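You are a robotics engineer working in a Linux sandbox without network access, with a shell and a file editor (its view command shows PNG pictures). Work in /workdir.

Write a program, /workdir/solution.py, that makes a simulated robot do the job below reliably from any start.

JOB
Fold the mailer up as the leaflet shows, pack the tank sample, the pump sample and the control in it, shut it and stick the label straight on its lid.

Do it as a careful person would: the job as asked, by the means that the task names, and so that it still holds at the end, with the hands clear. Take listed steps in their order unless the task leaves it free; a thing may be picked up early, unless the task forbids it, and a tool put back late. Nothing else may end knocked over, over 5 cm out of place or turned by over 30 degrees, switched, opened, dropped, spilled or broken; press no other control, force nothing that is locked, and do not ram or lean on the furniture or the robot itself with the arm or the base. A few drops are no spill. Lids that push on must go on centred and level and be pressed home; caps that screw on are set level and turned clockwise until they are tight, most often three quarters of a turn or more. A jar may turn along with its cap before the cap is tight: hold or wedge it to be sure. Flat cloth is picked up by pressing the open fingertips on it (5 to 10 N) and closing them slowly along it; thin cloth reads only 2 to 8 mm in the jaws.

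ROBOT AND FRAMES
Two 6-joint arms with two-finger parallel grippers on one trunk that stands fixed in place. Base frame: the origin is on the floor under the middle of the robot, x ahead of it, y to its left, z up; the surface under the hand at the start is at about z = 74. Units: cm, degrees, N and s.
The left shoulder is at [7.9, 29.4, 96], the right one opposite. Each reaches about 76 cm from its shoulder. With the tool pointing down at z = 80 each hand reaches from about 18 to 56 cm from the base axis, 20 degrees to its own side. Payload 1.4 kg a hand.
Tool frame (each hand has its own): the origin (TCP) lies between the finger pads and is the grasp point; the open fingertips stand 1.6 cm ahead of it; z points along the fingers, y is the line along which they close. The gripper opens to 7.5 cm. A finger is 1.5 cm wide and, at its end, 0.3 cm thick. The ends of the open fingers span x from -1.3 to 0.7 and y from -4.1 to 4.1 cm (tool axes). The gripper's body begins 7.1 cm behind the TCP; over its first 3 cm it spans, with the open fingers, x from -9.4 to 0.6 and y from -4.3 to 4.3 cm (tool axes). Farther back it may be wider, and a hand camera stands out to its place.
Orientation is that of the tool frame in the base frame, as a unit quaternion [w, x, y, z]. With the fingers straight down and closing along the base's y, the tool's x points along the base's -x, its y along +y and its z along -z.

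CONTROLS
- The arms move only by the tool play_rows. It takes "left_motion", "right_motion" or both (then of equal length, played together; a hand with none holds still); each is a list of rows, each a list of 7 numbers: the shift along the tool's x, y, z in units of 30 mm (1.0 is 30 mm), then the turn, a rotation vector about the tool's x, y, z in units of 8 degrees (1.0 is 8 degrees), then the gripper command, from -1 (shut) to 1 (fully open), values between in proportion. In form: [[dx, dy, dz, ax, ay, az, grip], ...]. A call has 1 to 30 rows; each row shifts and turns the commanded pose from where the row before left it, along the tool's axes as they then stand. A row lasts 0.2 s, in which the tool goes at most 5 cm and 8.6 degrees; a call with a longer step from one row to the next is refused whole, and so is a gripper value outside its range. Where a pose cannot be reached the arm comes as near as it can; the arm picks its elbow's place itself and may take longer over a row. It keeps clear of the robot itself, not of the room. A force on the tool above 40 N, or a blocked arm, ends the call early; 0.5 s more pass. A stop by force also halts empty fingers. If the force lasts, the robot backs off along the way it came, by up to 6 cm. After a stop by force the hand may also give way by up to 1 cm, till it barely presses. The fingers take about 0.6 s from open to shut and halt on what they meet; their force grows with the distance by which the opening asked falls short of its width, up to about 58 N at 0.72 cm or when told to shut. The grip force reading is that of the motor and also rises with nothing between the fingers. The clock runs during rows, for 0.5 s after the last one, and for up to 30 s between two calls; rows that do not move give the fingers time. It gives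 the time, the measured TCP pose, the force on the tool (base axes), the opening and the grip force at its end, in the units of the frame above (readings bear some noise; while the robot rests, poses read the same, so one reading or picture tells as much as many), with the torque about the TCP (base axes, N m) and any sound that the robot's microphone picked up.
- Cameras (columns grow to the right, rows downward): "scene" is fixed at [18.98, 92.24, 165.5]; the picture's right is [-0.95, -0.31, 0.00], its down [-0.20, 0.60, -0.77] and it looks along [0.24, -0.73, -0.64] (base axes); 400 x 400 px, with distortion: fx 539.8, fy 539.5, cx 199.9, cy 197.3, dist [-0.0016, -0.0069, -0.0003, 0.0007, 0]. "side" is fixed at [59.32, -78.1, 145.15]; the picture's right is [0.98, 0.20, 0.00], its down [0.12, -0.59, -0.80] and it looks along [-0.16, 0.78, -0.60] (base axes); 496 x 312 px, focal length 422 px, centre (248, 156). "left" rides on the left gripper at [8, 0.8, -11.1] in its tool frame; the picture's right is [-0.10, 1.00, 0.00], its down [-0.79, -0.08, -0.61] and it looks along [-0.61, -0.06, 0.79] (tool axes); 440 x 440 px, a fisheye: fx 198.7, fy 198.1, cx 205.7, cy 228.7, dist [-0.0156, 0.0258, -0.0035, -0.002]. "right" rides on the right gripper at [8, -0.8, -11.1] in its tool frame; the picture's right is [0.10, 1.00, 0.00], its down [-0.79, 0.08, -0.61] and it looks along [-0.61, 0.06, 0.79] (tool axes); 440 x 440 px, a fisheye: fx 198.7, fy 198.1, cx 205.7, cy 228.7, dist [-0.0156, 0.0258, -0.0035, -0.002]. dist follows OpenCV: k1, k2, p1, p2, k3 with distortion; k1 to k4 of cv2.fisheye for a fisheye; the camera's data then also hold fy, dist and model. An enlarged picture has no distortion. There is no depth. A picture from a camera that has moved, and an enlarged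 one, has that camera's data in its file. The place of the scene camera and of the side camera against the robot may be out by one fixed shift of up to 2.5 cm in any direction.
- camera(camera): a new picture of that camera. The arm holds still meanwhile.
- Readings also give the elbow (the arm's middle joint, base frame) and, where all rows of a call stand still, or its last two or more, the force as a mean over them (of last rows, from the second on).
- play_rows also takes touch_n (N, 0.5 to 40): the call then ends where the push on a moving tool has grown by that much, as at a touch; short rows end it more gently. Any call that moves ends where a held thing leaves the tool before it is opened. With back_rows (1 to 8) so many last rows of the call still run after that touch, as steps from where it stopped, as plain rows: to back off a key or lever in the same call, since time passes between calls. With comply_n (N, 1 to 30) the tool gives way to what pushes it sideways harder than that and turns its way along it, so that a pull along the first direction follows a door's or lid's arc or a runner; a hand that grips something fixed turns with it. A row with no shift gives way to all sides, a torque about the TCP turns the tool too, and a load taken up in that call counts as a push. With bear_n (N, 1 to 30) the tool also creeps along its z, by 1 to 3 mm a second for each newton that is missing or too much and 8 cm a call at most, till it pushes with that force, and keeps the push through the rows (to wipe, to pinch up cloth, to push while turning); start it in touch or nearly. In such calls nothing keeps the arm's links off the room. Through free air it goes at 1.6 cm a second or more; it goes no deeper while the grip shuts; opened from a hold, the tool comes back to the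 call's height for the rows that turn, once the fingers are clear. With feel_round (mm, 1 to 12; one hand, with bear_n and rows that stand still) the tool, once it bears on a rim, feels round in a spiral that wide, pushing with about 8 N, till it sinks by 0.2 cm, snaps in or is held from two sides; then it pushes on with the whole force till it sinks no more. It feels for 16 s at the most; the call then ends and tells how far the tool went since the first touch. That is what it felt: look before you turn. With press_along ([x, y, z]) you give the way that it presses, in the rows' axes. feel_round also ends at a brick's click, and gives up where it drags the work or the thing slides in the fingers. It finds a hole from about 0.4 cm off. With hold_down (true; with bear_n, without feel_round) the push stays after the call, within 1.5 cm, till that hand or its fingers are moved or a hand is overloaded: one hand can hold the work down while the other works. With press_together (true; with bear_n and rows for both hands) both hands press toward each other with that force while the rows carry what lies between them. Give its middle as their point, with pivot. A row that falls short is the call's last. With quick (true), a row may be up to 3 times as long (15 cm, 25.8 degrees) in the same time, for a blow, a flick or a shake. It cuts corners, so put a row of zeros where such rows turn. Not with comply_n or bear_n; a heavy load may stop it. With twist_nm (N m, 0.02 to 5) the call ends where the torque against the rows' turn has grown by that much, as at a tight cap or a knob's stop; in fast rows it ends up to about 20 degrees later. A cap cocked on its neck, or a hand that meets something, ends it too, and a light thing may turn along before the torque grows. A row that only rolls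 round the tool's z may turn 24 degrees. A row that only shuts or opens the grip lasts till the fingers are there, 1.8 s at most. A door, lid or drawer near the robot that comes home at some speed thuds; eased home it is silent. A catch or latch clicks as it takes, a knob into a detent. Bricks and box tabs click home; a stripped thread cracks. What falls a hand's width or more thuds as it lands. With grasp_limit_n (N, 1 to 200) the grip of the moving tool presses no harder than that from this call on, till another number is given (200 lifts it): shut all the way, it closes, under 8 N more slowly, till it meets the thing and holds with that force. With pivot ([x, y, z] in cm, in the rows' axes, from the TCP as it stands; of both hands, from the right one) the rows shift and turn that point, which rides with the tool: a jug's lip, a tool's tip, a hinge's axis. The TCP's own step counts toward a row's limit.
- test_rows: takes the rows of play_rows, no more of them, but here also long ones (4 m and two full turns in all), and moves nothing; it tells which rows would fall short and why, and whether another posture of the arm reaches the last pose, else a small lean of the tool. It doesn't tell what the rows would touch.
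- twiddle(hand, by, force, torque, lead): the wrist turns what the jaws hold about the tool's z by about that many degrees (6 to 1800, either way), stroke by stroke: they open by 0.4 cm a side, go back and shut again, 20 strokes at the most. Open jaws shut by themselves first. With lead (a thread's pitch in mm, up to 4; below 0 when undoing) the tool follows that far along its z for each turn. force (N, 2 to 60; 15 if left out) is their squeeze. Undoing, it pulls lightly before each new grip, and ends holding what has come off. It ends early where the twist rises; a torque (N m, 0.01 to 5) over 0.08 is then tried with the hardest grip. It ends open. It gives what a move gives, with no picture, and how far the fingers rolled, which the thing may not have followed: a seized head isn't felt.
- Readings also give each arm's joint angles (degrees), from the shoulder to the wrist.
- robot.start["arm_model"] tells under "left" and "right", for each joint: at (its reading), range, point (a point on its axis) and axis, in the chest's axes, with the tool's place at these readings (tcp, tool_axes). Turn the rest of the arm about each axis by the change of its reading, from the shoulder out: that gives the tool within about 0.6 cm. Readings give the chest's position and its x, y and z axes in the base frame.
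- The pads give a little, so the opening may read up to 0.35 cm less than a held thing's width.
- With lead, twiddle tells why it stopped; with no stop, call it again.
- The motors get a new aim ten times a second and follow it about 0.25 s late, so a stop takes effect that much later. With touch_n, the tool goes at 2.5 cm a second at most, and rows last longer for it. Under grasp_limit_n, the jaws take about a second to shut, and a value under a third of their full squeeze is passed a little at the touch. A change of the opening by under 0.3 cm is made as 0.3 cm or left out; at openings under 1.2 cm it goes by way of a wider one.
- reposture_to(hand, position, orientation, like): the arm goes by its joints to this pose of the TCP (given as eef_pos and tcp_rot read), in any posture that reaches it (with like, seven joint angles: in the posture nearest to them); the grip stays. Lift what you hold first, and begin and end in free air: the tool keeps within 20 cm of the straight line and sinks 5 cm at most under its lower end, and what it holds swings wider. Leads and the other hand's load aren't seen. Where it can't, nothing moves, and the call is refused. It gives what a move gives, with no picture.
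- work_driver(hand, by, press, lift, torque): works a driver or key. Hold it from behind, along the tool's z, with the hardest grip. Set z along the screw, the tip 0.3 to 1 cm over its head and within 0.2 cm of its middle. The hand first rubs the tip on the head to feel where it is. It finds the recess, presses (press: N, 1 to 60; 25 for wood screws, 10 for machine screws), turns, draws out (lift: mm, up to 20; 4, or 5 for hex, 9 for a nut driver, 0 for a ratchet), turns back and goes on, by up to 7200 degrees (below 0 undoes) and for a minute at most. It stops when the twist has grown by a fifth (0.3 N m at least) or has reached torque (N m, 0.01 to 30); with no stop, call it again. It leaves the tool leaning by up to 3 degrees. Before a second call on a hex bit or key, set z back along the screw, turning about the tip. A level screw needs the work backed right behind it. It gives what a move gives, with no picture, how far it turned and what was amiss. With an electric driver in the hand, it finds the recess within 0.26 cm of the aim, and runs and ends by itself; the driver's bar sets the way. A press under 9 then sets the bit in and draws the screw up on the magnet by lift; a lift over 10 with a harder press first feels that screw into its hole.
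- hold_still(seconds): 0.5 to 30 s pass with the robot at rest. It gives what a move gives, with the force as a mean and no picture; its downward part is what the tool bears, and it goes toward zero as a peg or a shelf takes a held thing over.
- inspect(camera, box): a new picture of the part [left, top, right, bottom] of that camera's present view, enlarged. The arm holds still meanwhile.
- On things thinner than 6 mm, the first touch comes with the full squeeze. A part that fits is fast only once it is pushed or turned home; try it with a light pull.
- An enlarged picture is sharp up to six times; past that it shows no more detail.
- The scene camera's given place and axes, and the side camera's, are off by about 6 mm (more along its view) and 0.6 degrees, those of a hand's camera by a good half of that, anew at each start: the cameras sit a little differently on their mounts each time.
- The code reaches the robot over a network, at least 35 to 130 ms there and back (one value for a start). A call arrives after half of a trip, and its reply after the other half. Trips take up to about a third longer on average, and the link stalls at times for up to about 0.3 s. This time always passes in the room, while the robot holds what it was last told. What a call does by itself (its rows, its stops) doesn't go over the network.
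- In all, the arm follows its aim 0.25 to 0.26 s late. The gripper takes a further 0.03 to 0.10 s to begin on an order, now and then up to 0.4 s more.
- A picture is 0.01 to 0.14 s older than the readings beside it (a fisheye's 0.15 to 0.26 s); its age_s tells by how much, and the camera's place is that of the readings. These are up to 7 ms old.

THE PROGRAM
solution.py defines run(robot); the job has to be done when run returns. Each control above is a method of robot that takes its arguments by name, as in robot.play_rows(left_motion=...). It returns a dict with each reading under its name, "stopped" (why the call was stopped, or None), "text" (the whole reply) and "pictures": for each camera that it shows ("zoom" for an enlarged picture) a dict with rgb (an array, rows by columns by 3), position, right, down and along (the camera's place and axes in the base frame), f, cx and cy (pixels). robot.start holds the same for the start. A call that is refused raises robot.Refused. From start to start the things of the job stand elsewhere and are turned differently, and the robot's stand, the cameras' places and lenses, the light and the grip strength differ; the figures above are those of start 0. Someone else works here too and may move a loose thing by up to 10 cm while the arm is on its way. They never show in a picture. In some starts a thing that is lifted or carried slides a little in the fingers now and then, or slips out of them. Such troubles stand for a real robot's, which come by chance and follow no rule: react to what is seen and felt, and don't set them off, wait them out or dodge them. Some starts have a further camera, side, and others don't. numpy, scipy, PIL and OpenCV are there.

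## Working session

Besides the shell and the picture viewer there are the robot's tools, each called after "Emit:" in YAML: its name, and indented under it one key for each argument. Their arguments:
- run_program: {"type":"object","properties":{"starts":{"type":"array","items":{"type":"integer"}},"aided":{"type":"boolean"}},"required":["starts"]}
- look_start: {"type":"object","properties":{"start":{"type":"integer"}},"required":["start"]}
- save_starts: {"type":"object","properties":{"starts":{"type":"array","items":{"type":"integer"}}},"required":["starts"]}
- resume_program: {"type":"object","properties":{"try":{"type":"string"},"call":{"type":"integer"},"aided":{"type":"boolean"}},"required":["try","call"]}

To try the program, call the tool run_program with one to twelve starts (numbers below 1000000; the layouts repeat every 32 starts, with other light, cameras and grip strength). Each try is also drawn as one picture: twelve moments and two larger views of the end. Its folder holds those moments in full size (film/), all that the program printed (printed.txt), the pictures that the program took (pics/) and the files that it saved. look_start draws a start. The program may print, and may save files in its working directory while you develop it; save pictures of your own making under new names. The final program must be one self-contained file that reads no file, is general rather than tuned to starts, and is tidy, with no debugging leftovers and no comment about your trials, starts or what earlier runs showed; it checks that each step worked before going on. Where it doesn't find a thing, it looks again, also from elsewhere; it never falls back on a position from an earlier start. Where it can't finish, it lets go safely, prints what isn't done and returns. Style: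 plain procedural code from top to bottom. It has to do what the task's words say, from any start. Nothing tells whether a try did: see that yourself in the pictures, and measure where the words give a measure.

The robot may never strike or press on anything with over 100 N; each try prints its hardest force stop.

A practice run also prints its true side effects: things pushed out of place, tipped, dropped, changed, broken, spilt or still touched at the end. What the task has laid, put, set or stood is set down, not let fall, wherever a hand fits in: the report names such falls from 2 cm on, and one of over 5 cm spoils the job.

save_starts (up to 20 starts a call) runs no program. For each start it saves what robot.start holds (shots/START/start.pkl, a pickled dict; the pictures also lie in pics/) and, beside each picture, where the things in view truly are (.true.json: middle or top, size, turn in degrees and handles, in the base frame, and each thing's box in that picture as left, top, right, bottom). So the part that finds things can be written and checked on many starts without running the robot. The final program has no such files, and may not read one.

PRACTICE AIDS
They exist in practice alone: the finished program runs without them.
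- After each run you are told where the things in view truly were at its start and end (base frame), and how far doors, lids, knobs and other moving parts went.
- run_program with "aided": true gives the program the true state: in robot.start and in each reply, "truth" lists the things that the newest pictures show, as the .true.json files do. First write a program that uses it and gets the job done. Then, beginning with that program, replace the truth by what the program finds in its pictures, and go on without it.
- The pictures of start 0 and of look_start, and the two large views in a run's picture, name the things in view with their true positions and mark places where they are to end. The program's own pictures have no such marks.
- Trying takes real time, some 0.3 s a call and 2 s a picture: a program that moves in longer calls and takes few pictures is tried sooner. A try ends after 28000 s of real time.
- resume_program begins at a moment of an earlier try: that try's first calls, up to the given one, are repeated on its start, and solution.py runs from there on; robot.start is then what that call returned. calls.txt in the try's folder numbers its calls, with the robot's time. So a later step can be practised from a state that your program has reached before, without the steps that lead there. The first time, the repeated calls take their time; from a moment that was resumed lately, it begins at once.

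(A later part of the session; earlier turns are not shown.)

```bash
cd /workdir; cat src/b_cam.py src/c_survey.py
```

```text
# ---------------------------------------------------------------- cameras

def view_of(picture):
    """A picture with its camera as a place and a matrix of the axes right, down and along."""
    u, _, v = np.linalg.svd(np.column_stack([picture['right'], picture['down'], picture['along']]))
    return dict(rgb=picture['rgb'], p=np.array(picture['position'], float), R=u @ v,
                f=vec(picture['f'], picture.get('fy', picture['f'])), c=vec(picture['cx'], picture['cy']) - 0.5,
                fisheye=picture['dist'] if picture.get('model') == 'fisheye' else None)


def project(view, points):
    X = (np.atleast_2d(points) - view['p']) @ view['R']
    if view['fisheye'] is None:
        return X[:, :2] / np.maximum(X[:, 2:], 1e-3) * view['f'] + view['c']
    k = view['fisheye']
    r = np.hypot(X[:, 0], X[:, 1]) + 1e-9
    t = np.minimum(np.arctan2(r, X[:, 2]), 1.45)
    s = t * t
    return X[:, :2] * (t * (1 + s * (k[0] + s * (k[1] + s * (k[2] + s * k[3])))) / r)[:, None] * view['f'] + view['c']


def rays(view, pixels):
    m = (np.atleast_2d(pixels) - view['c']) / view['f']
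    r = np.linalg.norm(m, axis=1) + 1e-9
    t = np.arctan(r)
    if view['fisheye'] is not None:
        k, t = view['fisheye'], r
        for _ in range(5):
            s = np.minimum(t * t, 2.1)
            t = r / (1 + s * (k[0] + s * (k[1] + s * (k[2] + s * k[3]))))
    return np.column_stack([m * (np.sin(t) / r)[:, None], np.cos(t)]) @ view['R'].T


def on_level(view, pixels, z):
    d = rays(view, pixels)
    return view['p'] + d * ((z - view['p'][2]) / np.minimum(d[:, 2], -1e-3))[:, None]


def in_picture(view, pixels):
    h, w = view['rgb'].shape[:2]
    inside = (pixels[:, 0] > 3) & (pixels[:, 0] < w - 4) & (pixels[:, 1] > 3) & (pixels[:, 1] < h - 4)
    if view['fisheye'] is not None:
        inside &= np.linalg.norm((pixels - view['c']) / view['f'], axis=1) < 1.07
    return inside


def nudged(view, x):
    """The view with its camera shifted by x[:3] and turned by x[3:]."""
    return dict(view, p=view['p'] + x[:3], R=turn(x[3:]) @ view['R'])


def hand_view(hand, picture):
    """A hand camera's picture with the readings and the camera's given place in the tool frame."""
    view = view_of(picture)
    p, R, q = reading(hand)
    view.update(hand=hand, reading=(p, R, q), width=width(hand), mount=(R.T @ (view['p'] - p), R.T @ view['R']))
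    return placed(view)


def placed(view, error=None):
    """A hand camera's view, put where the calibration says that the camera is."""
    e = K['error'][view['hand']] if error is None else error
    p, R = true_pose(view['hand'], *view['reading'], e)
    return dict(view, p=p + R @ (view['mount'][0] + e[18:21]), R=R @ turn(e[21:24]) @ view['mount'][1], tool=(p, R))


def look(camera, at=None, size=46.0):
    """A new view. A fixed camera's view can be enlarged to so many cm round a point."""
    if camera in HANDS:
        view = hand_view(camera, call('camera', camera=camera)['pictures'][camera])
    else:
        whole, box = nudged(K['cameras'][camera], K['fixed'][camera]), (0, 0, 0, 0)
        if at is not None:
            u, half = project(whole, at)[0], size / 2 * whole['f'][0] / np.linalg.norm(at - whole['p'])
            box = np.clip(np.r_[u - half, u + half], 0, np.tile(whole['rgb'].shape[1::-1], 2)).astype(int).tolist()
        if min(box[2] - box[0], box[3] - box[1]) > 20:
            picture = call('inspect', camera=camera, box=box)['pictures']['zoom']
        else:
            picture = call('camera', camera=camera)['pictures'][camera]
        view = nudged(view_of(picture), K['fixed'][camera])
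    return with_arms(view)


def with_arms(view):
    return dict(view, arms=np.vstack([arm_balls(hand, reading(hand)[2], width(hand), 1) for hand in HANDS]))


def fixed_views(at=None, size=46.0):
    return [look(camera, at, size) for camera in K['cameras']]


def blueness(rgb):
    f = rgb.astype(np.float32)
    return cv2.GaussianBlur(f[..., 2] - f[..., 0], (0, 0), 0.6)


def sample(image, pixels):
    return map_coordinates(image, [pixels[..., 1], pixels[..., 0]], order=1, mode='nearest')


def find_steps(image, pixels, normals, reach):
    """The strongest fall of the image along each normal: its place, its height and the value before it."""
    s = np.arange(-reach - 3, reach + 3.01, 0.5)
    profile = sample(image, pixels[:, None] + s[None, :, None] * normals[:, None])
    fall, s = (profile[:, :-4] - profile[:, 4:])[:, 4:-4], s[6:-6]
    k = np.clip(np.argmax(fall * (1 - 0.3 * (s / reach) ** 2), 1), 1, len(s) - 2)
    i = np.arange(len(pixels))
    a, b, c = fall[i, k - 1], fall[i, k], fall[i, k + 1]
    offset = s[k] + 0.25 * np.clip((a - c) / np.minimum(a - 2 * b + c, -1e-3), -1, 1)
    return pixels + offset[:, None] * normals, b, profile[i, k + 1]


def picture_normals(view, points, tangents, outward):
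    """Pixels of edge points and the edges' normals in the picture, toward the side of `outward`."""
    u = project(view, points)
    t = project(view, points + 0.05 * tangents) - u
    n = np.column_stack([t[:, 1], -t[:, 0]]) / (np.linalg.norm(t, axis=1)[:, None] + 1e-9)
    return u, n * np.where(((project(view, points + 0.05 * outward) - u) * n).sum(1) < 0, -1, 1)[:, None]


# ---------------------------------------------------------------- the flat blank and calibration

# Half of the blank's outline, in runs, in the mailer's frame: x across, y toward the lid.
OUTLINE = [[(1.0, -10.87), (8.53, -10.87)],
           [(8.53, -10.7), (10.67, -10.53), (13.2, -9.07), (13.2, -5.78)],
           [(13.4, -5.25), (14.69, -5.25)], [(14.69, -4.85), (20.88, -4.53), (20.88, -1.0)],
           [(20.88, 1.0), (20.88, 4.53), (14.69, 4.85)], [(14.69, 5.25), (13.4, 5.25)],
           [(13.2, 5.78), (13.2, 9.07), (10.67, 10.53), (9.2, 10.65)],
           [(8.9, 11.45), (9.95, 12.1), (11.0, 13.1), (11.9, 14.25), (12.6, 15.35), (12.6, 18.41), (7.77, 20.2)],
           [(7.27, 20.9), (7.27, 23.7), (7.1, 24.55), (6.62, 25.28), (5.9, 25.76), (5.07, 25.93), (0.0, 25.93)]]
CARD = 0.3


def blank_edges():
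    points, normals = [], []
    for run_ in OUTLINE:
        for a, b in zip(np.array(run_[:-1]), np.array(run_[1:])):
            length = np.linalg.norm(b - a)
            d, count = (b - a) / length, max(1, int((length - 0.4) / 0.5))
            for f in (np.arange(count) + 0.5) / count:
                p = a + d * (0.2 + f * (length - 0.4))
                points += [(s * p[0], p[1], CARD) for s in (1, -1)]
                normals += [(s * d[1], -d[0], 0) for s in (1, -1)]
    return np.array(points), np.array(normals)


def frame_of(pose):
    """Origin and axes of something that lies on the table at (x, y, degrees)."""
    return vec(pose[0], pose[1], TABLE), spin(UP, pose[2])


def beside(pose, x, y, yaw=0.0):
    """A pose shifted along its own axes and turned."""
    return pose + np.r_[spin(UP, pose[2])[:2, :2] @ (x, y), yaw]


def fit_camera_to_blank(view, pose, reaches, tilt=0.2):
    """Move the camera till the blank's outline fits: the view, the fit's weight matrix and the edge points used."""
    origin, axes = frame_of(pose)
    points, normals = blank_edges()
    points, normals = origin + points @ axes.T, normals @ axes.T
    blue, bright = blueness(view['rgb']), view['rgb'].max(2).astype(np.float32)
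    x = np.zeros(6)
    for reach in reaches:
        u, n = picture_normals(nudged(view, x), points, np.cross(normals, UP), normals)
        found, fall, before = find_steps(blue, u, n, reach)
        good = (fall > np.maximum(10, 0.3 * before)) & (before > 15) & in_picture(view, found)
        good &= sample(bright, found + 3 * n) > 0.5 * sample(bright, found - 2.5 * n)
        fit = least_squares(lambda x: np.r_[((project(nudged(view, x), points[good]) - found[good]) * n[good]).sum(1),
                                            x[:3] / 4, x[3:] / tilt], x, loss='cauchy', f_scale=max(0.4, reach / 5))
        x = fit.x
    count = int((np.abs(fit.fun[:-6]) < 0.7).sum())
    return nudged(view, x), fit.jac.T @ fit.jac / 0.6 ** 2, count if count > 0.8 * good.sum() else 0


# A finger's outline as its own camera sees it, from the pad's plane outward.
FINGER = np.array([[0.7, 2.6, -5.6], [0.62, 0.73, -1.25], [0.62, 0.2, 1.55], [0.62, 0, 1.6], [-0.55, 0, 1.6], [-2.9, 0, -1.2]])
FINGER_BIAS = vec(0, 0.07, 0.13)


def fingertip_shift(views):
    """By how much the camera's given place is off, judged at the open fingertips in several pictures."""
    points, tangents, outward = [], [], []
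    for a, b, parts, side in ((0, 1, np.linspace(0.3, 0.9, 8), 1), (1, 2, np.linspace(0.15, 0.85, 8), 1),
                              (3, 4, np.linspace(0.35, 0.75, 3), -1), (4, 5, np.linspace(0.15, 0.9, 8), -1)):
        for f in parts:
            for s in (1, -1):
                points.append((FINGER[a] + (FINGER[b] - FINGER[a]) * f + vec(0, views[0]['width'] / 2, 0)) * (1, s, 1))
                tangents.append(unit(FINGER[b] - FINGER[a]) * (1, s, 1))
                outward.append(vec(0, s * side, 0))
    points, tangents, outward = np.array(points), np.array(tangents), np.array(outward)
    view = dict(views[0], p=views[0]['mount'][0], R=views[0]['mount'][1])
    dark = -cv2.GaussianBlur(np.mean([v['rgb'].max(2) for v in views], 0).astype(np.float32), (0, 0), 0.6)
    x = np.zeros(6)
    for reach in (9, 6, 3, 2):
        u, n = picture_normals(nudged(view, x), points, tangents, outward)
        found, fall, _ = find_steps(dark, u, n, reach)
        good = fall > 10
        fit = least_squares(lambda x: np.r_[((project(nudged(view, x), points[good]) - found[good]) * n[good]).sum(1),
                                            x[:3] * 0.7, x[3:] * 50], x, loss='cauchy', f_scale=max(0.4, reach / 4))
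        x = fit.x
    if (np.abs(fit.fun[:-6]) < 0.6).sum() < 0.6 * len(points):
        return None
    return x[:3] + cross(x[3:], vec(0, 0, 1.6) - view['p']) - FINGER_BIAS


def sight_blank(view, reaches):
    """Keep where a hand camera stands against the flat blank, for the calibration."""
    fitted, weight, count = fit_camera_to_blank(view, K['pose'], reaches)
    if count < 70:
        return False
    origin, axes = frame_of(K['pose'])
    spread = np.linalg.inv(weight) + np.diag([0.08 ** 2] * 3 + [0.0025 ** 2] * 3)
    K['sights'].append(dict(view=dict(view, rgb=None), p=axes.T @ (fitted['p'] - origin), R=axes.T @ fitted['R'],
                            weight=np.linalg.cholesky(np.linalg.inv(spread)).T))
    return True


def calibrate():
    """Fit both arms' errors and the blank's pose to all sightings."""
    x = np.r_[np.concatenate([(K['error'][hand] - ERROR_MEAN) / ERROR_SPREAD for hand in HANDS]), K['pose']]

    def sight_misfit(x, sight):
        k = 24 * HANDS.index(sight['view']['hand'])
        view = placed(sight['view'], ERROR_MEAN + ERROR_SPREAD * x[k:k + 24])
        origin, axes = frame_of(x[48:])
        return sight['weight'] @ np.r_[origin + axes @ sight['p'] - view['p'], rotvec(axes @ sight['R'] @ view['R'].T)]

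    for _ in range(3):
        rows, values = [np.eye(48, len(x))], [x[:48]]
        for k, hand in enumerate(HANDS):
            if K['tips'].get(hand) is not None:
                lever = vec(0, 0, 1.6) - K['mount'][hand]
                row = np.zeros((3, len(x)))
                row[:, 24 * k + 18:24 * k + 24] = np.hstack([np.eye(3), np.cross(np.eye(3), lever).T]) * ERROR_SPREAD[18:]
                rows.append(row / 0.06)
                values.append((row @ x - K['tips'][hand]) / 0.06)
        for sight in K['sights']:
            k = 24 * HANDS.index(sight['view']['hand'])
            value, row = sight_misfit(x, sight), np.zeros((6, len(x)))
            for i in [*range(k, k + 24), 48, 49, 50]:
                row[:, i] = (sight_misfit(x + 1e-3 * np.eye(1, len(x), i)[0], sight) - value) / 1e-3
            sight['misfit'] = np.linalg.norm(value)
            trust = 1.0 if len(K['sights']) < 5 else min(1, (5 / max(sight['misfit'], 1e-6)) ** 0.5)
            rows.append(row * trust)
            values.append(value * trust)
        x = x - np.linalg.lstsq(np.vstack(rows), np.concatenate(values), rcond=None)[0]
    for k, hand in enumerate(HANDS):
        K['error'][hand] = ERROR_MEAN + ERROR_SPREAD * x[24 * k:24 * k + 24]
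        K['goal'][hand] = true_pose(hand, *K['command'][hand])
    K['pose'] = x[48:]


# ---------------------------------------------------------------- finding the blank

def blue_score(rgb):
    """1 where a picture shows blue card, -1 where it shows something else, 0 where it is too dark to tell."""
    f = cv2.GaussianBlur(rgb.astype(np.float32), (0, 0), 0.8)
    tint = (f[..., 2] - f[..., 0]) / (f[..., 2] + f[..., 0] + 20)
    score = np.clip((tint - 0.13) / 0.06, -1, 1)
    return np.where((score < 0) & (f.max(2) < 55), 0, score).astype(np.float32)


def table_map(view, image, z=TABLE):
    """An image of a view laid onto a level plane: rows along x from 0, columns along y from -60, 0.5 cm apart."""
    x, y = np.mgrid[0:100:0.5, -60:70:0.5]
    points = np.column_stack([x.ravel(), y.ravel(), np.full(x.size, z)])
    u = project(view, points)
    seen = in_picture(view, u) & ((points - view['p']) @ view['R'][:, 2] > 0)
    return (sample(image, u) * seen).reshape(x.shape).astype(np.float32)


def search_blank(views, yaws):
    """The pose at which the blank's shape fits the blue in the views best, and the share of it that they show."""
    blue = np.clip(sum(table_map(view, blue_score(view['rgb'])) for view in views), -1, 1)
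    half = np.array([p for run_ in OUTLINE for p in run_])
    outline = np.vstack([half, half[::-1] * (-1, 1)])
    best = (-np.inf, None)
    for yaw in yaws:
        shape = np.zeros((121, 121), np.float32)
        cv2.fillPoly(shape, [np.int32(np.round((outline @ spin(UP, yaw)[:2, :2].T * 2 + 60)[:, ::-1]))], 1)
        scores = cv2.filter2D(blue, -1, 2 * shape - cv2.dilate(shape, np.ones((9, 9))), borderType=cv2.BORDER_CONSTANT)
        i, j = np.unravel_index(np.argmax(scores), scores.shape)
        if scores[i, j] / shape.sum() > best[0]:
            best = scores[i, j] / shape.sum(), vec(i / 2, j / 2 - 60, wrap(yaw))
    return best[1], best[0]


def aimed_at_blank(view):
    """The view moved over the table till the blank shows where it is taken to lie."""
    seen, _ = search_blank([view], K['pose'][2] + np.arange(-12, 13, 3))
    (a, A), (b, B) = frame_of(seen), frame_of(K['pose'])
    return dict(view, p=b + B @ A.T @ (view['p'] - a), R=B @ A.T @ view['R'])


def within_reach(hand, p, R, room=6):
    """The place nearest to p, toward the hand's shoulder, at which the tool can stand like this."""
    toward = unit(vec(14, 30 * SIDE[hand], p[2]) - p)
    return next((p + toward * d for d in range(0, 30, 2) if slack(hand, p + toward * d, R) > room), None)


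def parking(hand):
    return vec(26, 40 * SIDE[hand], 98), tool(-UP, (-1, 0.3 * SIDE[hand], 0)), OPEN


def park(*hands):
    for hand in hands:
        if np.linalg.norm(K['goal'][hand][0] - parking(hand)[0]) > 1:
            travel(hand, parking(hand))


def survey(hand):
    """Look at the flat blank from several sides, to learn where the hand truly is."""
    side, views, count = SIDE[hand], [], len(K['sights'])
    for ahead, inward, azimuth, height in ((0.1, 0.1, 170, 17), (0.7, 0.1, 180, 13), (0.5, 0.7, 130, 13), (0, 0.9, 90, 13),
                                           (0, 0.1, 95, 13), (0.3, 0.4, 215, 13)):
        R = tool((ahead, -side * inward, -1), (cos(azimuth), side * sin(azimuth), 0))
        p = within_reach(hand, 0.6 * place(0, 3, 0) + 0.4 * vec(43, 0, TABLE) + vec(-3, 3 * side, height), R)
        if p is None or not move(hand, p, R, OPEN, rest=1):
            continue
        views.append(look(hand))
        K['mount'][hand] = views[0]['mount'][0]
        if sight_blank(aimed_at_blank(views[-1]), (16, 10, 6, 3, 2)):
            calibrate()
    need(len(K['sights']) >= count + 4, f'the {hand} camera does not make out the blank')
    K['tips'][hand] = fingertip_shift(views)
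    calibrate()
    move(hand, *parking(hand))


def overview(hand):
    """A hand's view from high over its own side of the table."""
    travel(hand, (vec(38, 25 * SIDE[hand], 96), tool((0.35, 0, -1), (-1, 0, 0)), OPEN), rest=1)
    return look(hand)


def calibrate_on_blank():
    """Find the flat blank, and use it to bring both arms and the fixed cameras into one frame."""
    K.update(sights=[], tips={}, error={hand: ERROR_MEAN.copy() for hand in HANDS}, fixed={name: np.zeros(6) for name in K['cameras']})
    for hand in HANDS:
        resume_from_reading(hand)
    play({hand: [parking(hand)] for hand in HANDS}, rest=1)
    K['pose'], share = search_blank(fixed_views(), np.arange(0, 360, 4))
    if share < 0.7:
        K['pose'], share = search_blank(fixed_views() + [overview(hand) for hand in HANDS], np.arange(0, 360, 4))
        park(*HANDS)
    need(share > 0.4, 'the blank is not in view')
    before = fixed_views(place(0, 5, 0), 60)
    for hand in HANDS:
        survey(hand)
    for camera, earlier in zip(K['cameras'], before):
        view = look(camera, place(0, 5, 0), 60)
        then, now = (search_blank([each], K['pose'][2] + np.arange(-12, 13, 2))[0] for each in (earlier, view))
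        need(np.linalg.norm((then - now) / (1.6, 1.6, 5)) < 1, 'the blank was moved')
        fitted, _, count = fit_camera_to_blank(aimed_at_blank(view), K['pose'], (10, 6, 3, 2), 0.03)
        K['fixed'][camera] = np.r_[fitted['p'] - view['p'], rotvec(fitted['R'] @ view['R'].T)] if count > 50 else None
    K['cameras'] = {camera: view for camera, view in K['cameras'].items() if K['fixed'][camera] is not None}
```

```bash
cd /workdir; cat src/d_mailer.py src/d_room.py src/d_sight.py src/d_things.py
```

```text
# ---------------------------------------------------------------- the mailer's panels

def both_sides(half):
    return half + [(-x, y) for x, y in half[::-1]]


# Each panel on the flat blank: what it hangs on, a point of its crease, the way outward from it, and its outline.
PANELS = {'base': (None, (0, 0), (0, 0), both_sides([(8.79, -5.15), (8.79, 5.15)])),
          'front': ('base', (0, -5.15), (0, -1), both_sides([(8.5, -10.87), (8.5, -5.15)])),
          'back': ('base', (0, 5.15), (0, 1), both_sides([(8.5, 5.15), (8.5, 10.95)])),
          'lid': ('back', (0, 10.95), (0, 1), both_sides([(7.7, 10.95), (7.7, 20.9)])),
          'tuck': ('lid', (0, 20.9), (0, 1), both_sides([(7.27, 20.9), (7.27, 23.7), (7.1, 24.55), (6.62, 25.28),
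                                                         (5.9, 25.76), (5.07, 25.93)]))}
for side_name, s_ in (('right', 1), ('left', -1)):
    for name_, parent_, hinge_, outline_ in (
            ('front ear', 'front', (8.48, -8), [(8.48, -10.7), (10.67, -10.53), (13.2, -9.07), (13.2, -5.78), (8.48, -5.45)]),
            ('back ear', 'back', (8.48, 8), [(8.48, 5.45), (13.2, 5.78), (13.2, 9.07), (10.67, 10.53), (8.48, 10.7)]),
            ('outer', 'base', (8.79, 0), [(8.79, -5.25), (14.6, -5.25), (14.6, 5.25), (8.79, 5.25)]),
            ('top', side_name + ' outer', (14.6, 0), [(14.6, -4.9), (15.24, -4.85), (15.24, 4.85), (14.6, 4.9)]),
            ('inner', side_name + ' top', (15.24, 0), [(15.24, -4.82), (20.88, -4.53), (20.88, 4.53), (15.24, 4.82)]),
            ('wing', 'lid', (7.64, 16), [(7.64, 11.2), (8.9, 11.45), (9.95, 12.1), (11.0, 13.1), (11.9, 14.25),
                                         (12.6, 15.35), (12.6, 18.41), (7.64, 20.25)])):
        PANELS[side_name + ' ' + name_] = (parent_, (s_ * hinge_[0], hinge_[1]), (s_, 0), [(s_ * x, y) for x, y in outline_][::s_])
ACROSS = {'right': 1, 'left': -1}
SPRING = 20


def panel_frame(name, folds=None, base=None):
    """Origin and axes that take a point of the flat blank (z from the card's middle) to where it is on a panel."""
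    parent, hinge, outward, _ = PANELS[name]
    if parent is None:
        origin, axes = frame_of(K['pose']) if base is None else base
        return origin + axes[:, 2] * CARD / 2, axes
    origin, axes = panel_frame(parent, folds, base)
    angle = folds[name] if folds and name in folds else K['folds'].get(name, 0.0)
    fold, hinge = spin((outward[1], -outward[0], 0), angle), vec(*hinge, 0)
    return origin + axes @ (hinge - fold @ hinge), axes @ fold


def panel_frames(pose, folds):
    """The frames of all panels at once."""
    origin, axes = frame_of(pose)
    frames = {'base': (origin + UP * CARD / 2, axes)}
    for name, (parent, hinge, outward, _) in list(PANELS.items())[1:]:
        (origin, axes), hinge = frames[parent], vec(*hinge, 0)
        fold = turn(vec(outward[1], -outward[0], 0) * np.radians(folds.get(name, 0.0)))
        frames[name] = origin + axes @ (hinge - fold @ hinge), axes @ fold
    return frames


def on_panel(name, x, y, z=0.0, folds=None, base=None):
    origin, axes = panel_frame(name, folds, base)
    return origin + axes @ vec(x, y, z)


def place(x, y, z):
    """A point given in the mailer's frame."""
    origin, axes = frame_of(K['pose'])
    return origin + axes @ vec(x, y, z)


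def way(x, y, z):
    """A direction given in the mailer's frame."""
    return frame_of(K['pose'])[1] @ vec(x, y, z)


def tip_at(point, R, opening=SHUT, finger=0, depth=1.6):
    """The stop at which a fingertip (finger 1 or -1 by its side along the tool's y, 0 for the middle) is at a point."""
    return point - R @ vec(0, finger * opening / 2, depth), R, opening


# ---------------------------------------------------------------- room to move

# A finger and the rest of the hand as balls (x, y, z, radius) in the tool frame.
FINGER_BALLS = np.array([(0, 0.1, 1.0, 0.7), (-0.5, 0.2, -0.2, 1.1), (-1.1, 0.3, -1.6, 1.7), (-0.6, 0.8, -3.6, 1.5),
                         (-3.2, 0.3, -3.7, 1.7), (-0.7, 1.3, -5.7, 1.7), (-3.5, 0.7, -5.9, 1.7), (-6, 0.4, -6, 1.5)])
HAND_BALLS = np.array([(x, y, -8.6, 2.2) for x in (-7.6, -4.4, -1.2) for y in (-2.8, 0, 2.8)]
                      + [(-4.4, 0, z, 3.5) for z in (-12.5, -15.5, -18.5)] + [(2, 0, -13.3, 1.3), (5, 0, -12.3, 1.3), (8, 0, -11.3, 2.2)])
TRUNK = (vec(0, 0, TABLE), np.eye(3), vec(-20, -70, -20), vec(17, 70, 10))
PANEL_GRIDS = {name: np.array([(x, y, 0) for x in np.linspace(low[0], high[0], int((high[0] - low[0]) / 3.5) + 2)
                               for y in np.linspace(low[1], high[1], int((high[1] - low[1]) / 3.5) + 2)])
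               for name, panel in PANELS.items() for low, high in [(np.min(panel[3], 0), np.max(panel[3], 0))]}
JAR_RADIUS, JAR_HEIGHT, FEEDER_HEIGHT = 1.8, 3.4, 7.5


def hand_balls(p, R, opening):
    finger = FINGER_BALLS + (0, opening / 2, 0, 0)
    balls = np.vstack([finger, finger * (1, -1, 1, 1), HAND_BALLS])
    return np.column_stack([p + balls[:, :3] @ R.T, balls[:, 3]])


def arm_balls(hand, q, opening, first=2):
    """The hand and the arm's links from a joint on, as balls."""
    a, A, points, _ = forward(hand, q)
    links = np.vstack([np.linspace(points[j], points[j + 1], 7 if j < 3 else 3) for j in range(first, 5)])
    return np.vstack([hand_balls(*true_pose(hand, a, A, q), opening), np.column_stack([links, np.full(len(links), 4.3)])])


def jar_block(spot):
    return vec(*spot[:2], TABLE), np.eye(3), vec(-JAR_RADIUS, -JAR_RADIUS, 0), vec(JAR_RADIUS, JAR_RADIUS, JAR_HEIGHT)


def feeder_block():
    return (*frame_of(K['label']), vec(-6, -4, 0), vec(6, 10.3, FEEDER_HEIGHT))


def standing_things():
    """The feeder and the jars that stand on the table, as blocks: origin, axes, lowest and highest corner."""
    return [jar_block(spot) for spot in K['jars'].values()] + ([] if K['label'] is None else [feeder_block()])


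def mailer_blocks():
    return [(*frame, vec(*np.min(PANELS[name][3], 0), -0.2), vec(*np.max(PANELS[name][3], 0), 0.2))
            for name, frame in panel_frames(K['pose'], K['folds']).items()]


def mailer_balls(base=None, folds=None):
    """The mailer as small balls."""
    points = np.vstack([origin + PANEL_GRIDS[name] @ axes.T for name in PANELS for origin, axes in [panel_frame(name, folds, base)]])
    return np.column_stack([points, np.full(len(points), 0.2)])


def moved(balls, pose):
    """Balls that were laid out with the mailer at the origin, for the mailer at a pose."""
    return np.column_stack([balls[:, :3] @ spin(UP, pose[2]).T + (pose[0], pose[1], 0), balls[:, 3]])


def gap(balls, blocks):
    """The least distance from balls to blocks."""
    origin, axes, low, high = (np.array(part) for part in zip(*blocks))
    local = np.einsum('bnk,bkj->bnj', balls[None, :, :3] - origin[:, None], axes)
    beyond = np.maximum(np.maximum(low[:, None] - local, local - high[:, None]), 0)
    return (np.linalg.norm(beyond, axis=2) - balls[:, 3]).min()


def gap_between(balls, others):
    return (np.linalg.norm(balls[:, None, :3] - others[None, :, :3], axis=2) - balls[:, 3:] - others[:, 3]).min()


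def travel(hand, stop, *further, hanging=0.0, **options):
    """Take a hand to a stop round whatever is in the way, and on through further stops. Something may hang from its tips."""
    blocks = standing_things() + mailer_blocks() + [TRUNK]
    other = arm_balls(OTHER[hand], reading(OTHER[hand])[2], width(OTHER[hand]))
    opening = K['opening'][hand]
    wide = max(opening, stop[2] or 0)

    def room(q):
        balls = arm_balls(hand, q, wide)
        if hanging:
            p, R = true_pose(hand, *forward(hand, q)[:2], q)
            balls = np.vstack([balls, np.r_[p + R[:, 2] * hanging, hanging]])
        return min(gap(balls, blocks), (balls[:, 2] - balls[:, 3]).min() - TABLE, gap_between(balls, other) - 1.5)

    def squeeze(postures):
        """By how much a way through postures comes too near to anything, but for what its ends force on it."""
        steps = np.vstack([np.linspace(a, b, int(np.abs(b - a).max() / 0.07) + 2) for a, b in zip(postures, postures[1:])])
        rooms, along = np.array([room(q) for q in steps]), np.r_[0, np.cumsum(np.abs(np.diff(steps, axis=0)).max(1))]
        return (np.minimum(np.minimum(rooms[0] + 5 * along, rooms[-1] + 5 * (along[-1] - along)), 3.0) - rooms).max()

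    (a, A), (b, B, _) = K['goal'][hand], stop
    leave = {'': [], 'back': [(a - 7 * A[:, 2], A)], 'up': [(a + 7 * UP, A)], 'high': [(a - 4 * A[:, 2] + 13 * UP, A)]}
    enter = {'': [], 'back': [(b - 7 * B[:, 2], B)], 'up': [(b + 7 * UP, B)], 'high': [(b - 4 * B[:, 2] + 13 * UP, B)]}
    leave, enter = ({key: [posture(hand, *via) for via in vias] for key, vias in ends.items()} for ends in (leave, enter))
    ways = [first + last for first in leave.values() for last in enter.values()]
    ways = sorted(ways, key=len) + [first + [posture(hand, *parking(hand)[:2])] + last for first in leave.values() for last in enter.values()]
    start, (end, miss), best = K['command'][hand][2], posture(hand, b, B), (np.inf, None)
    need(miss < 1.5, f'the {hand} hand cannot reach where it has to go')
    for vias in ways:
        if best[0] > 0.4 and all(miss < 0.5 for _, miss in vias):
            postures = [start] + [q for q, _ in vias] + [end]
            best = min(best, (squeeze(postures), postures), key=lambda way_: way_[0])
    if best[0] > 1.0:
        print('   squeeze', hand, round(best[0], 1))
    steps = [q for a, b in zip(best[1], best[1][1:]) for q in np.linspace(a, b, int(np.abs(b - a).max() / 0.13) + 2)[1:]]
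    stops = [(*true_pose(hand, *forward(hand, q)[:2], q), opening if 2 * k < len(steps) else stop[2]) for k, q in enumerate(steps[:-1])]
    return follow(hand, stops + [stop, *further], **{'speed': 4, **options})


# ---------------------------------------------------------------- seeing the folded mailer

def rim(outline, spacing):
    """Points along a panel's outline, each with the way along it and the way outward."""
    corners, rows = np.array(outline, float), []
    for a, b in zip(corners, np.roll(corners, -1, 0)):
        d, count = unit(b - a), int(np.linalg.norm(b - a) / spacing) + 1
        out = vec(d[1], -d[0]) * np.sign(vec(d[1], -d[0]) @ (a - corners.mean(0)))
        rows += [[(*(a + (b - a) * k / count), 0), (*d, 0), (*out, 0)] for k in range(count)]
    return np.array(rows)


COARSE_RIMS = {name: rim(panel[3], 2.5)[:, 0] for name, panel in PANELS.items()}
FINE_RIMS = {name: rim(panel[3], 0.5) for name, panel in PANELS.items()}


def face_toward(view, origin, axes):
    """The origin of that face of a panel which a camera sees."""
    return origin + axes[:, 2] * CARD / 2 * np.sign((view['p'] - origin) @ axes[:, 2])


def silhouette(view, frames):
    mask = np.zeros(view['rgb'].shape[:2], np.uint8)
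    rims = [face_toward(view, origin, axes) + COARSE_RIMS[name] @ axes.T for name, (origin, axes) in frames.items()]
    pixels = np.int32(np.clip(project(view, np.vstack(rims)), -2000, 2000) * 16)
    for part in np.split(pixels, np.cumsum([len(points) for points in rims])[:-1]):
        cv2.fillPoly(mask, [part], 1, shift=4)
    return mask


def unhidden(view, blocks=()):
    """The pixels of a view that neither the arms nor the given blocks cover."""
    h, w = view['rgb'].shape[:2]
    mask = in_picture(view, np.mgrid[:w, :h].T.reshape(-1, 2)).reshape(h, w).astype(np.uint8)
    for *centre, radius in view['arms']:
        ray = centre - view['p']
        distance = np.linalg.norm(ray)
        if distance > radius + 2 and ray @ view['R'][:, 2] > 0.1 * distance:
            u, v = unit(cross(ray, view['R'][:, 0] + 0.1)), unit(cross(ray, cross(ray, view['R'][:, 0] + 0.1)))
            ring = [centre + (radius + 0.02 + 0.005 * distance) * (u * cos(a) + v * sin(a)) for a in range(0, 360, 36)]
            cv2.fillPoly(mask, [np.int32(np.clip(project(view, ring), -2000, 2000))], 0)
    for origin, axes, low, high in blocks:
        corners = origin + np.array(np.meshgrid(*zip(low - 0.4, high + 0.4))).reshape(3, -1).T @ axes.T
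        if ((corners - view['p']) @ view['R'][:, 2]).min() > 0:
            cv2.fillConvexPoly(mask, cv2.convexHull(np.int32(np.clip(project(view, corners), -2000, 2000))), 0)
    return mask


def tint_of(rgb):
    f = cv2.GaussianBlur(rgb.astype(np.float32), (0, 0), 0.7)
    return (f[..., 2] - f[..., 0]) / (f[..., 2] + f[..., 0] + 20)


def prepared(view):
    """A view with what the fit needs. Its score is the area (cm2) of a pixel, counted for blue card and against all else."""
    free, tint = unhidden(view, standing_things()), tint_of(view['rgb'])
    near = (cv2.dilate(silhouette(view, panel_frames(K['pose'], K['folds'])), np.ones((61, 61))) > 0) & (free > 0)
    plain = tint[near & (tint < 0.17)]
    limit = np.clip(np.median(plain) if len(plain) else 0, -0.1, 0.08) * 0.55 + 0.16
    size = np.linalg.norm(place(0, 0, 3) - view['p']) / view['f'][0]
    return dict(view, free=free, blue=blueness(view['rgb']), card=np.clip((tint - limit) / 0.07, -1, 1), size=size,
                score=np.clip((tint - limit) / 0.07, -1, 1) * free * np.float32(size ** 2))


def overlap(views, frames):
    return sum(float(view['score'][silhouette(view, frames) > 0].sum()) for view in views)


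def edge_marks(view, frames, reach):
    """Points of the panels on the silhouette's edge, and where the picture shows that edge."""
    mask, marks = silhouette(view, frames), []
    for name, (origin, axes) in frames.items():
        local = FINE_RIMS[name][:, 0] + FINE_RIMS[name][:, 1] * 0.1 + (face_toward(view, origin, axes) - origin) @ axes
        u, n = picture_normals(view, origin + local @ axes.T, FINE_RIMS[name][:, 1] @ axes.T, FINE_RIMS[name][:, 2] @ axes.T)
        edge = in_picture(view, u) & (sample(mask, u + 1.8 * n) + sample(mask, u + 4 * n) == 0) & (sample(mask, u - 3 * n) > 0)
        if edge.any():
            found, fall, _ = find_steps(view['blue'], u[edge], n[edge], reach)
            good = (fall > 6) & (sample(view['card'], found - 2.5 * n[edge]) > 0.3) & (sample(view['card'], found + 3 * n[edge]) < 0)
            good &= sample(view['free'], found + 2 * n[edge]) * sample(view['free'], found - n[edge]) > 0
            marks.append((view, name, local[edge][good], found[good], n[edge][good]))
    return marks


def fit_mailer(views, doubts, shift_doubt=0.6):
    """Fit the mailer's pose and the angles of some creases (name: doubt in degrees) to views.

    Returns the share of the expected blue that the views show, and what doubt is left of each value."""
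    views, names = [prepared(view) for view in views], list(doubts)
    guess = np.r_[K['pose'], [K['folds'].get(name, 0.0) for name in names]]
    spread = np.r_[shift_doubt, shift_doubt, 4 * shift_doubt, [doubts[name] for name in names]]

    def frames_at(x):
        return panel_frames(x[:3], {**K['folds'], **dict(zip(names, x[3:]))})

    def worth(x):
        return overlap(views, frames_at(x)) - 0.6 * (((x - guess) / spread) ** 2).sum()

    def misfit(x, marks):
        frames = frames_at(x)
        return np.concatenate([((project(view, frames[name][0] + local @ frames[name][1].T) - found) * n).sum(1) * view['size'] / 0.3
                               for view, name, local, found, n in marks] + [(x - guess) / spread * 0.5])

    x = guess.copy()
    for trials in (np.linspace(-2.5, 2.5, 11), np.linspace(-1, 1, 7), np.linspace(-0.3, 0.3, 5)):
        for step in np.diag(spread):
            x = max((x + k * step for k in trials), key=worth)
    for reach in (0.7, 0.45, 0.3):
        marks = [mark for view in views for mark in edge_marks(view, frames_at(x), float(np.clip(round(reach / view['size']), 2, 9)))]
        fit = least_squares(misfit, x, args=(marks,), loss='cauchy', f_scale=0.6, x_scale=spread, diff_step=None, max_nfev=8)
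        x = fit.x
    K['pose'] = x[:3]
    K['folds'].update(zip(names, x[3:]))
    masks = [silhouette(view, frames_at(x)) > 0 for view in views]
    shown = sum((view['score'][mask] > 0).sum() for view, mask in zip(views, masks))
    left = np.sqrt(np.diag(np.linalg.inv(fit.jac.T @ fit.jac + np.diag(0.75 / spread ** 2))))
    return shown / max(1, sum(view['free'][mask].sum() for view, mask in zip(views, masks))), dict(zip(['x', 'y', 'yaw'] + names, left))


def refit(*hands, **doubts):
    """Look where the mailer is now, and at the creases named (with _ for a space). It may have been moved a good way."""
    doubts = {name.replace('_', ' '): doubt for name, doubt in doubts.items()}
    pose, folds = K['pose'], dict(K['folds'])
    views = fixed_views(place(0, 3, 4), 52) + [look(hand) for hand in hands]
    for shift_doubt in (0.8, 4.0, 6.0):
        K['pose'], K['folds'] = pose, dict(folds)
        if shift_doubt > 1:
            fit_mailer(views, {}, shift_doubt)
        share, left = fit_mailer(views, doubts, 0.8)
        if share > 0.86:
            return left
        if shift_doubt > 1:
            views = views + fixed_views()
    K['pose'], K['folds'] = pose, folds
    raise Trouble('the mailer does not look as it should')


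# ---------------------------------------------------------------- seeing the jars and the label

JARS = ('tank sample', 'pump sample', 'control')
CAP = JAR_HEIGHT - 0.45
LABEL_HALF = vec(3.0, 4.0)


def cap_colour(rgb, name):
    """How much each pixel has the colour of a jar's cap (yellow, red or green), from 0 to 1."""
    f = cv2.GaussianBlur(rgb.astype(np.float32), (0, 0), 0.7)
    r, g, b = np.moveaxis(f / (f.sum(2, keepdims=True) + 15), 2, 0)
    strength = (np.minimum(g - b, 0.42 - 3 * np.abs(r - g - 0.09)) / 0.25, (r - np.maximum(g, b)) / 0.36, (g - np.maximum(r, b)) / 0.15)
    return np.clip(strength[JARS.index(name)], 0, 1)


def best_place(views, images, z, shape, near=None, radius=0.0):
    """Where on a level a shape fits the views' images best: the place, and the mean fit in the views that show it."""
    fits, shares = [], []
    for view, image in zip(views, images):
        seen = table_map(view, view['open'], z)
        shares.append(np.clip(cv2.filter2D(seen, -1, np.abs(shape) / np.abs(shape).sum()) * 3 - 1.8, 0, 1))
        fits.append(cv2.filter2D(table_map(view, image, z) * seen, -1, shape) * shares[-1])
    fit = sum(fits) / (np.maximum(sum(shares), 1) + 0.25)
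    x, y = np.mgrid[0:100:0.5, -60:70:0.5]
    fit[(x < 15) | (x > 85)] = -1
    if near is not None:
        fit[np.hypot(x - near[0], y - near[1]) > radius] = -1
    k = np.unravel_index(np.argmax(fit), fit.shape)
    return vec(x[k], y[k]), fit[k]


def uncovered(view):
    return view if 'open' in view else dict(view, open=unhidden(view).astype(np.float32))


def find_jar(views, name, near=None, radius=0.0, foot=0.0):
    """Where a jar stands, with its foot so far over the table; None if the views do not show it."""
    views, z = [uncovered(view) for view in views], TABLE + foot + CAP
    images = [cap_colour(view['rgb'], name) for view in views]
    r = np.hypot(*np.mgrid[-4:4.1:0.5, -4:4.1:0.5])
    disc, ring = r < 1.6, (r > 2.6) & (r < 3.6)
    spot, fit = best_place(views, images, z, np.float32(disc / disc.sum() - 1.3 * ring / ring.sum()), near, radius)
    if fit < 0.42:
        return None
    offsets, middles = np.mgrid[-3.4:3.5:0.1, -3.4:3.5:0.1].reshape(2, -1).T, []
    offsets = offsets[np.linalg.norm(offsets, axis=1) < 3.4]
    for view, image in zip(views, images):
        u = project(view, np.column_stack([spot + offsets, np.full(len(offsets), z)]))
        colour = sample(image, u)
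        cap = colour > (np.percentile(colour, 90) + np.percentile(colour, 20)) / 2
        if np.percentile(colour, 90) > 0.5 and 800 < cap.sum() < 2200:
            whole = sample(view['open'], u[cap]).mean()
            middles.append((spot + offsets[cap].mean(0), (whole ** 8 + 0.01) / np.linalg.norm(view['p'] - vec(*spot, z)) ** 3))
    return np.average([m for m, _ in middles], 0, [w for _, w in middles]) if middles else spot


def whiteness(view, size):
    """How white each pixel is, with print filled in; a pixel is so many cm wide."""
    f = cv2.GaussianBlur(view['rgb'].min(2).astype(np.float32), (0, 0), 0.6)
    return cv2.morphologyEx(f / np.percentile(f, 99.5), cv2.MORPH_CLOSE, np.ones((2 * int(0.35 / size) + 1,) * 2))


def pixel_size(view, point):
    return np.linalg.norm(point - view['p']) / view['f'][0]


def search_label(views, near=None, radius=0.0):
    """Poses at which something white lies on something dark like the label on its feeder, the likeliest first."""
    images = [np.clip(whiteness(view, 0.17), 0.25, 1) for view in views]
    grid, found = np.mgrid[-11:11.1:0.5, -11:11.1:0.5].transpose(1, 2, 0), []
    for yaw in range(-170, -9, 10):
        x, y = np.moveaxis(grid @ spin(UP, yaw)[:2, :2], 2, 0)
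        white = (np.abs(x) < 2.8) & (np.abs(y) < 3.8)
        dark = (np.abs(x) < 5.4) & (y > -0.8) & (y < 9.3) & ((np.abs(x) > 3.5) | (y > 4.5))
        rim_ = (np.abs(x) < 4.4) & (np.abs(y) < 5.4) & ((np.abs(x) > 3.3) | (np.abs(y) > 4.3))
        shape = white / white.sum() - 0.7 * dark / dark.sum() - 0.5 * rim_ / rim_.sum()
        spot, fit = best_place(views, images, TABLE + FEEDER_HEIGHT, np.float32(shape), near, radius)
        found.append((fit, (*spot, yaw)))
    return [vec(*pose) for fit, pose in sorted(found, reverse=True)[:6] if fit > 0.18]


def fit_label(views, origin, axes, spread):
    """Fit the label's frame to its edges, within a spread of shifts and turns along its own axes.

    Returns the frame and the share of the unhidden edge that was found."""
    edge = rim([(-3, -4), (3, -4), (3, 4), (-3, 4)], 0.25)
    edge = edge[(np.abs(edge[:, 0, :2]) < LABEL_HALF - 0.3).any(1)]
    views, spread, x = [dict(uncovered(view), white=whiteness(view, pixel_size(view, origin))) for view in views], np.array(spread, float), np.zeros(6)

    def frame_at(x):
        return origin + axes @ x[:3], axes @ turn(np.radians(x[3:]))

    def misfit(x, marks):
        p, A = frame_at(x)
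        return np.concatenate([((project(view, p + local @ A.T) - found) * n).sum(1) * size / 0.15
                               for view, local, found, n, size in marks] + [x / spread * 0.5])

    for reach in (1.4, 0.8, 0.45, 0.25):
        (p, A), marks, shown = frame_at(x), [], 0
        for view in views:
            size = pixel_size(view, p)
            u, n = picture_normals(view, p + edge[:, 0] @ A.T, edge[:, 1] @ A.T, edge[:, 2] @ A.T)
            found, fall, before = find_steps(view['white'], u, n, float(max(2, round(reach / size))))
            free = sample(view['open'], u) > 0.5
            good = free & (fall > 0.07) & (before > 0.45)
            marks.append((view, edge[good, 0], found[good], n[good], size))
            shown += free.sum()
        fit = least_squares(misfit, x, args=(marks,), loss='cauchy', f_scale=max(0.7, reach / 0.4), x_scale=spread)
        x = fit.x
    return *frame_at(x), (np.abs(fit.fun[:-6]) < 1).sum() / max(shown, 40)


def find_label(views, near=None, radius=0.0):
    """The label's pose on its feeder; None if the views do not show it."""
    views = [uncovered(view) for view in views]
    fits = [fit_label(views, origin + FEEDER_HEIGHT * UP, axes, (1, 1, 0.03, 0.1, 0.1, 10))
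            for origin, axes in map(frame_of, search_label(views, near, radius))]
    p, A, share = max(fits, key=lambda fit: fit[2], default=(None, None, 0))
    return vec(p[0], p[1], np.degrees(np.arctan2(A[1, 0], A[0, 0]))) if share > 0.5 else None
```

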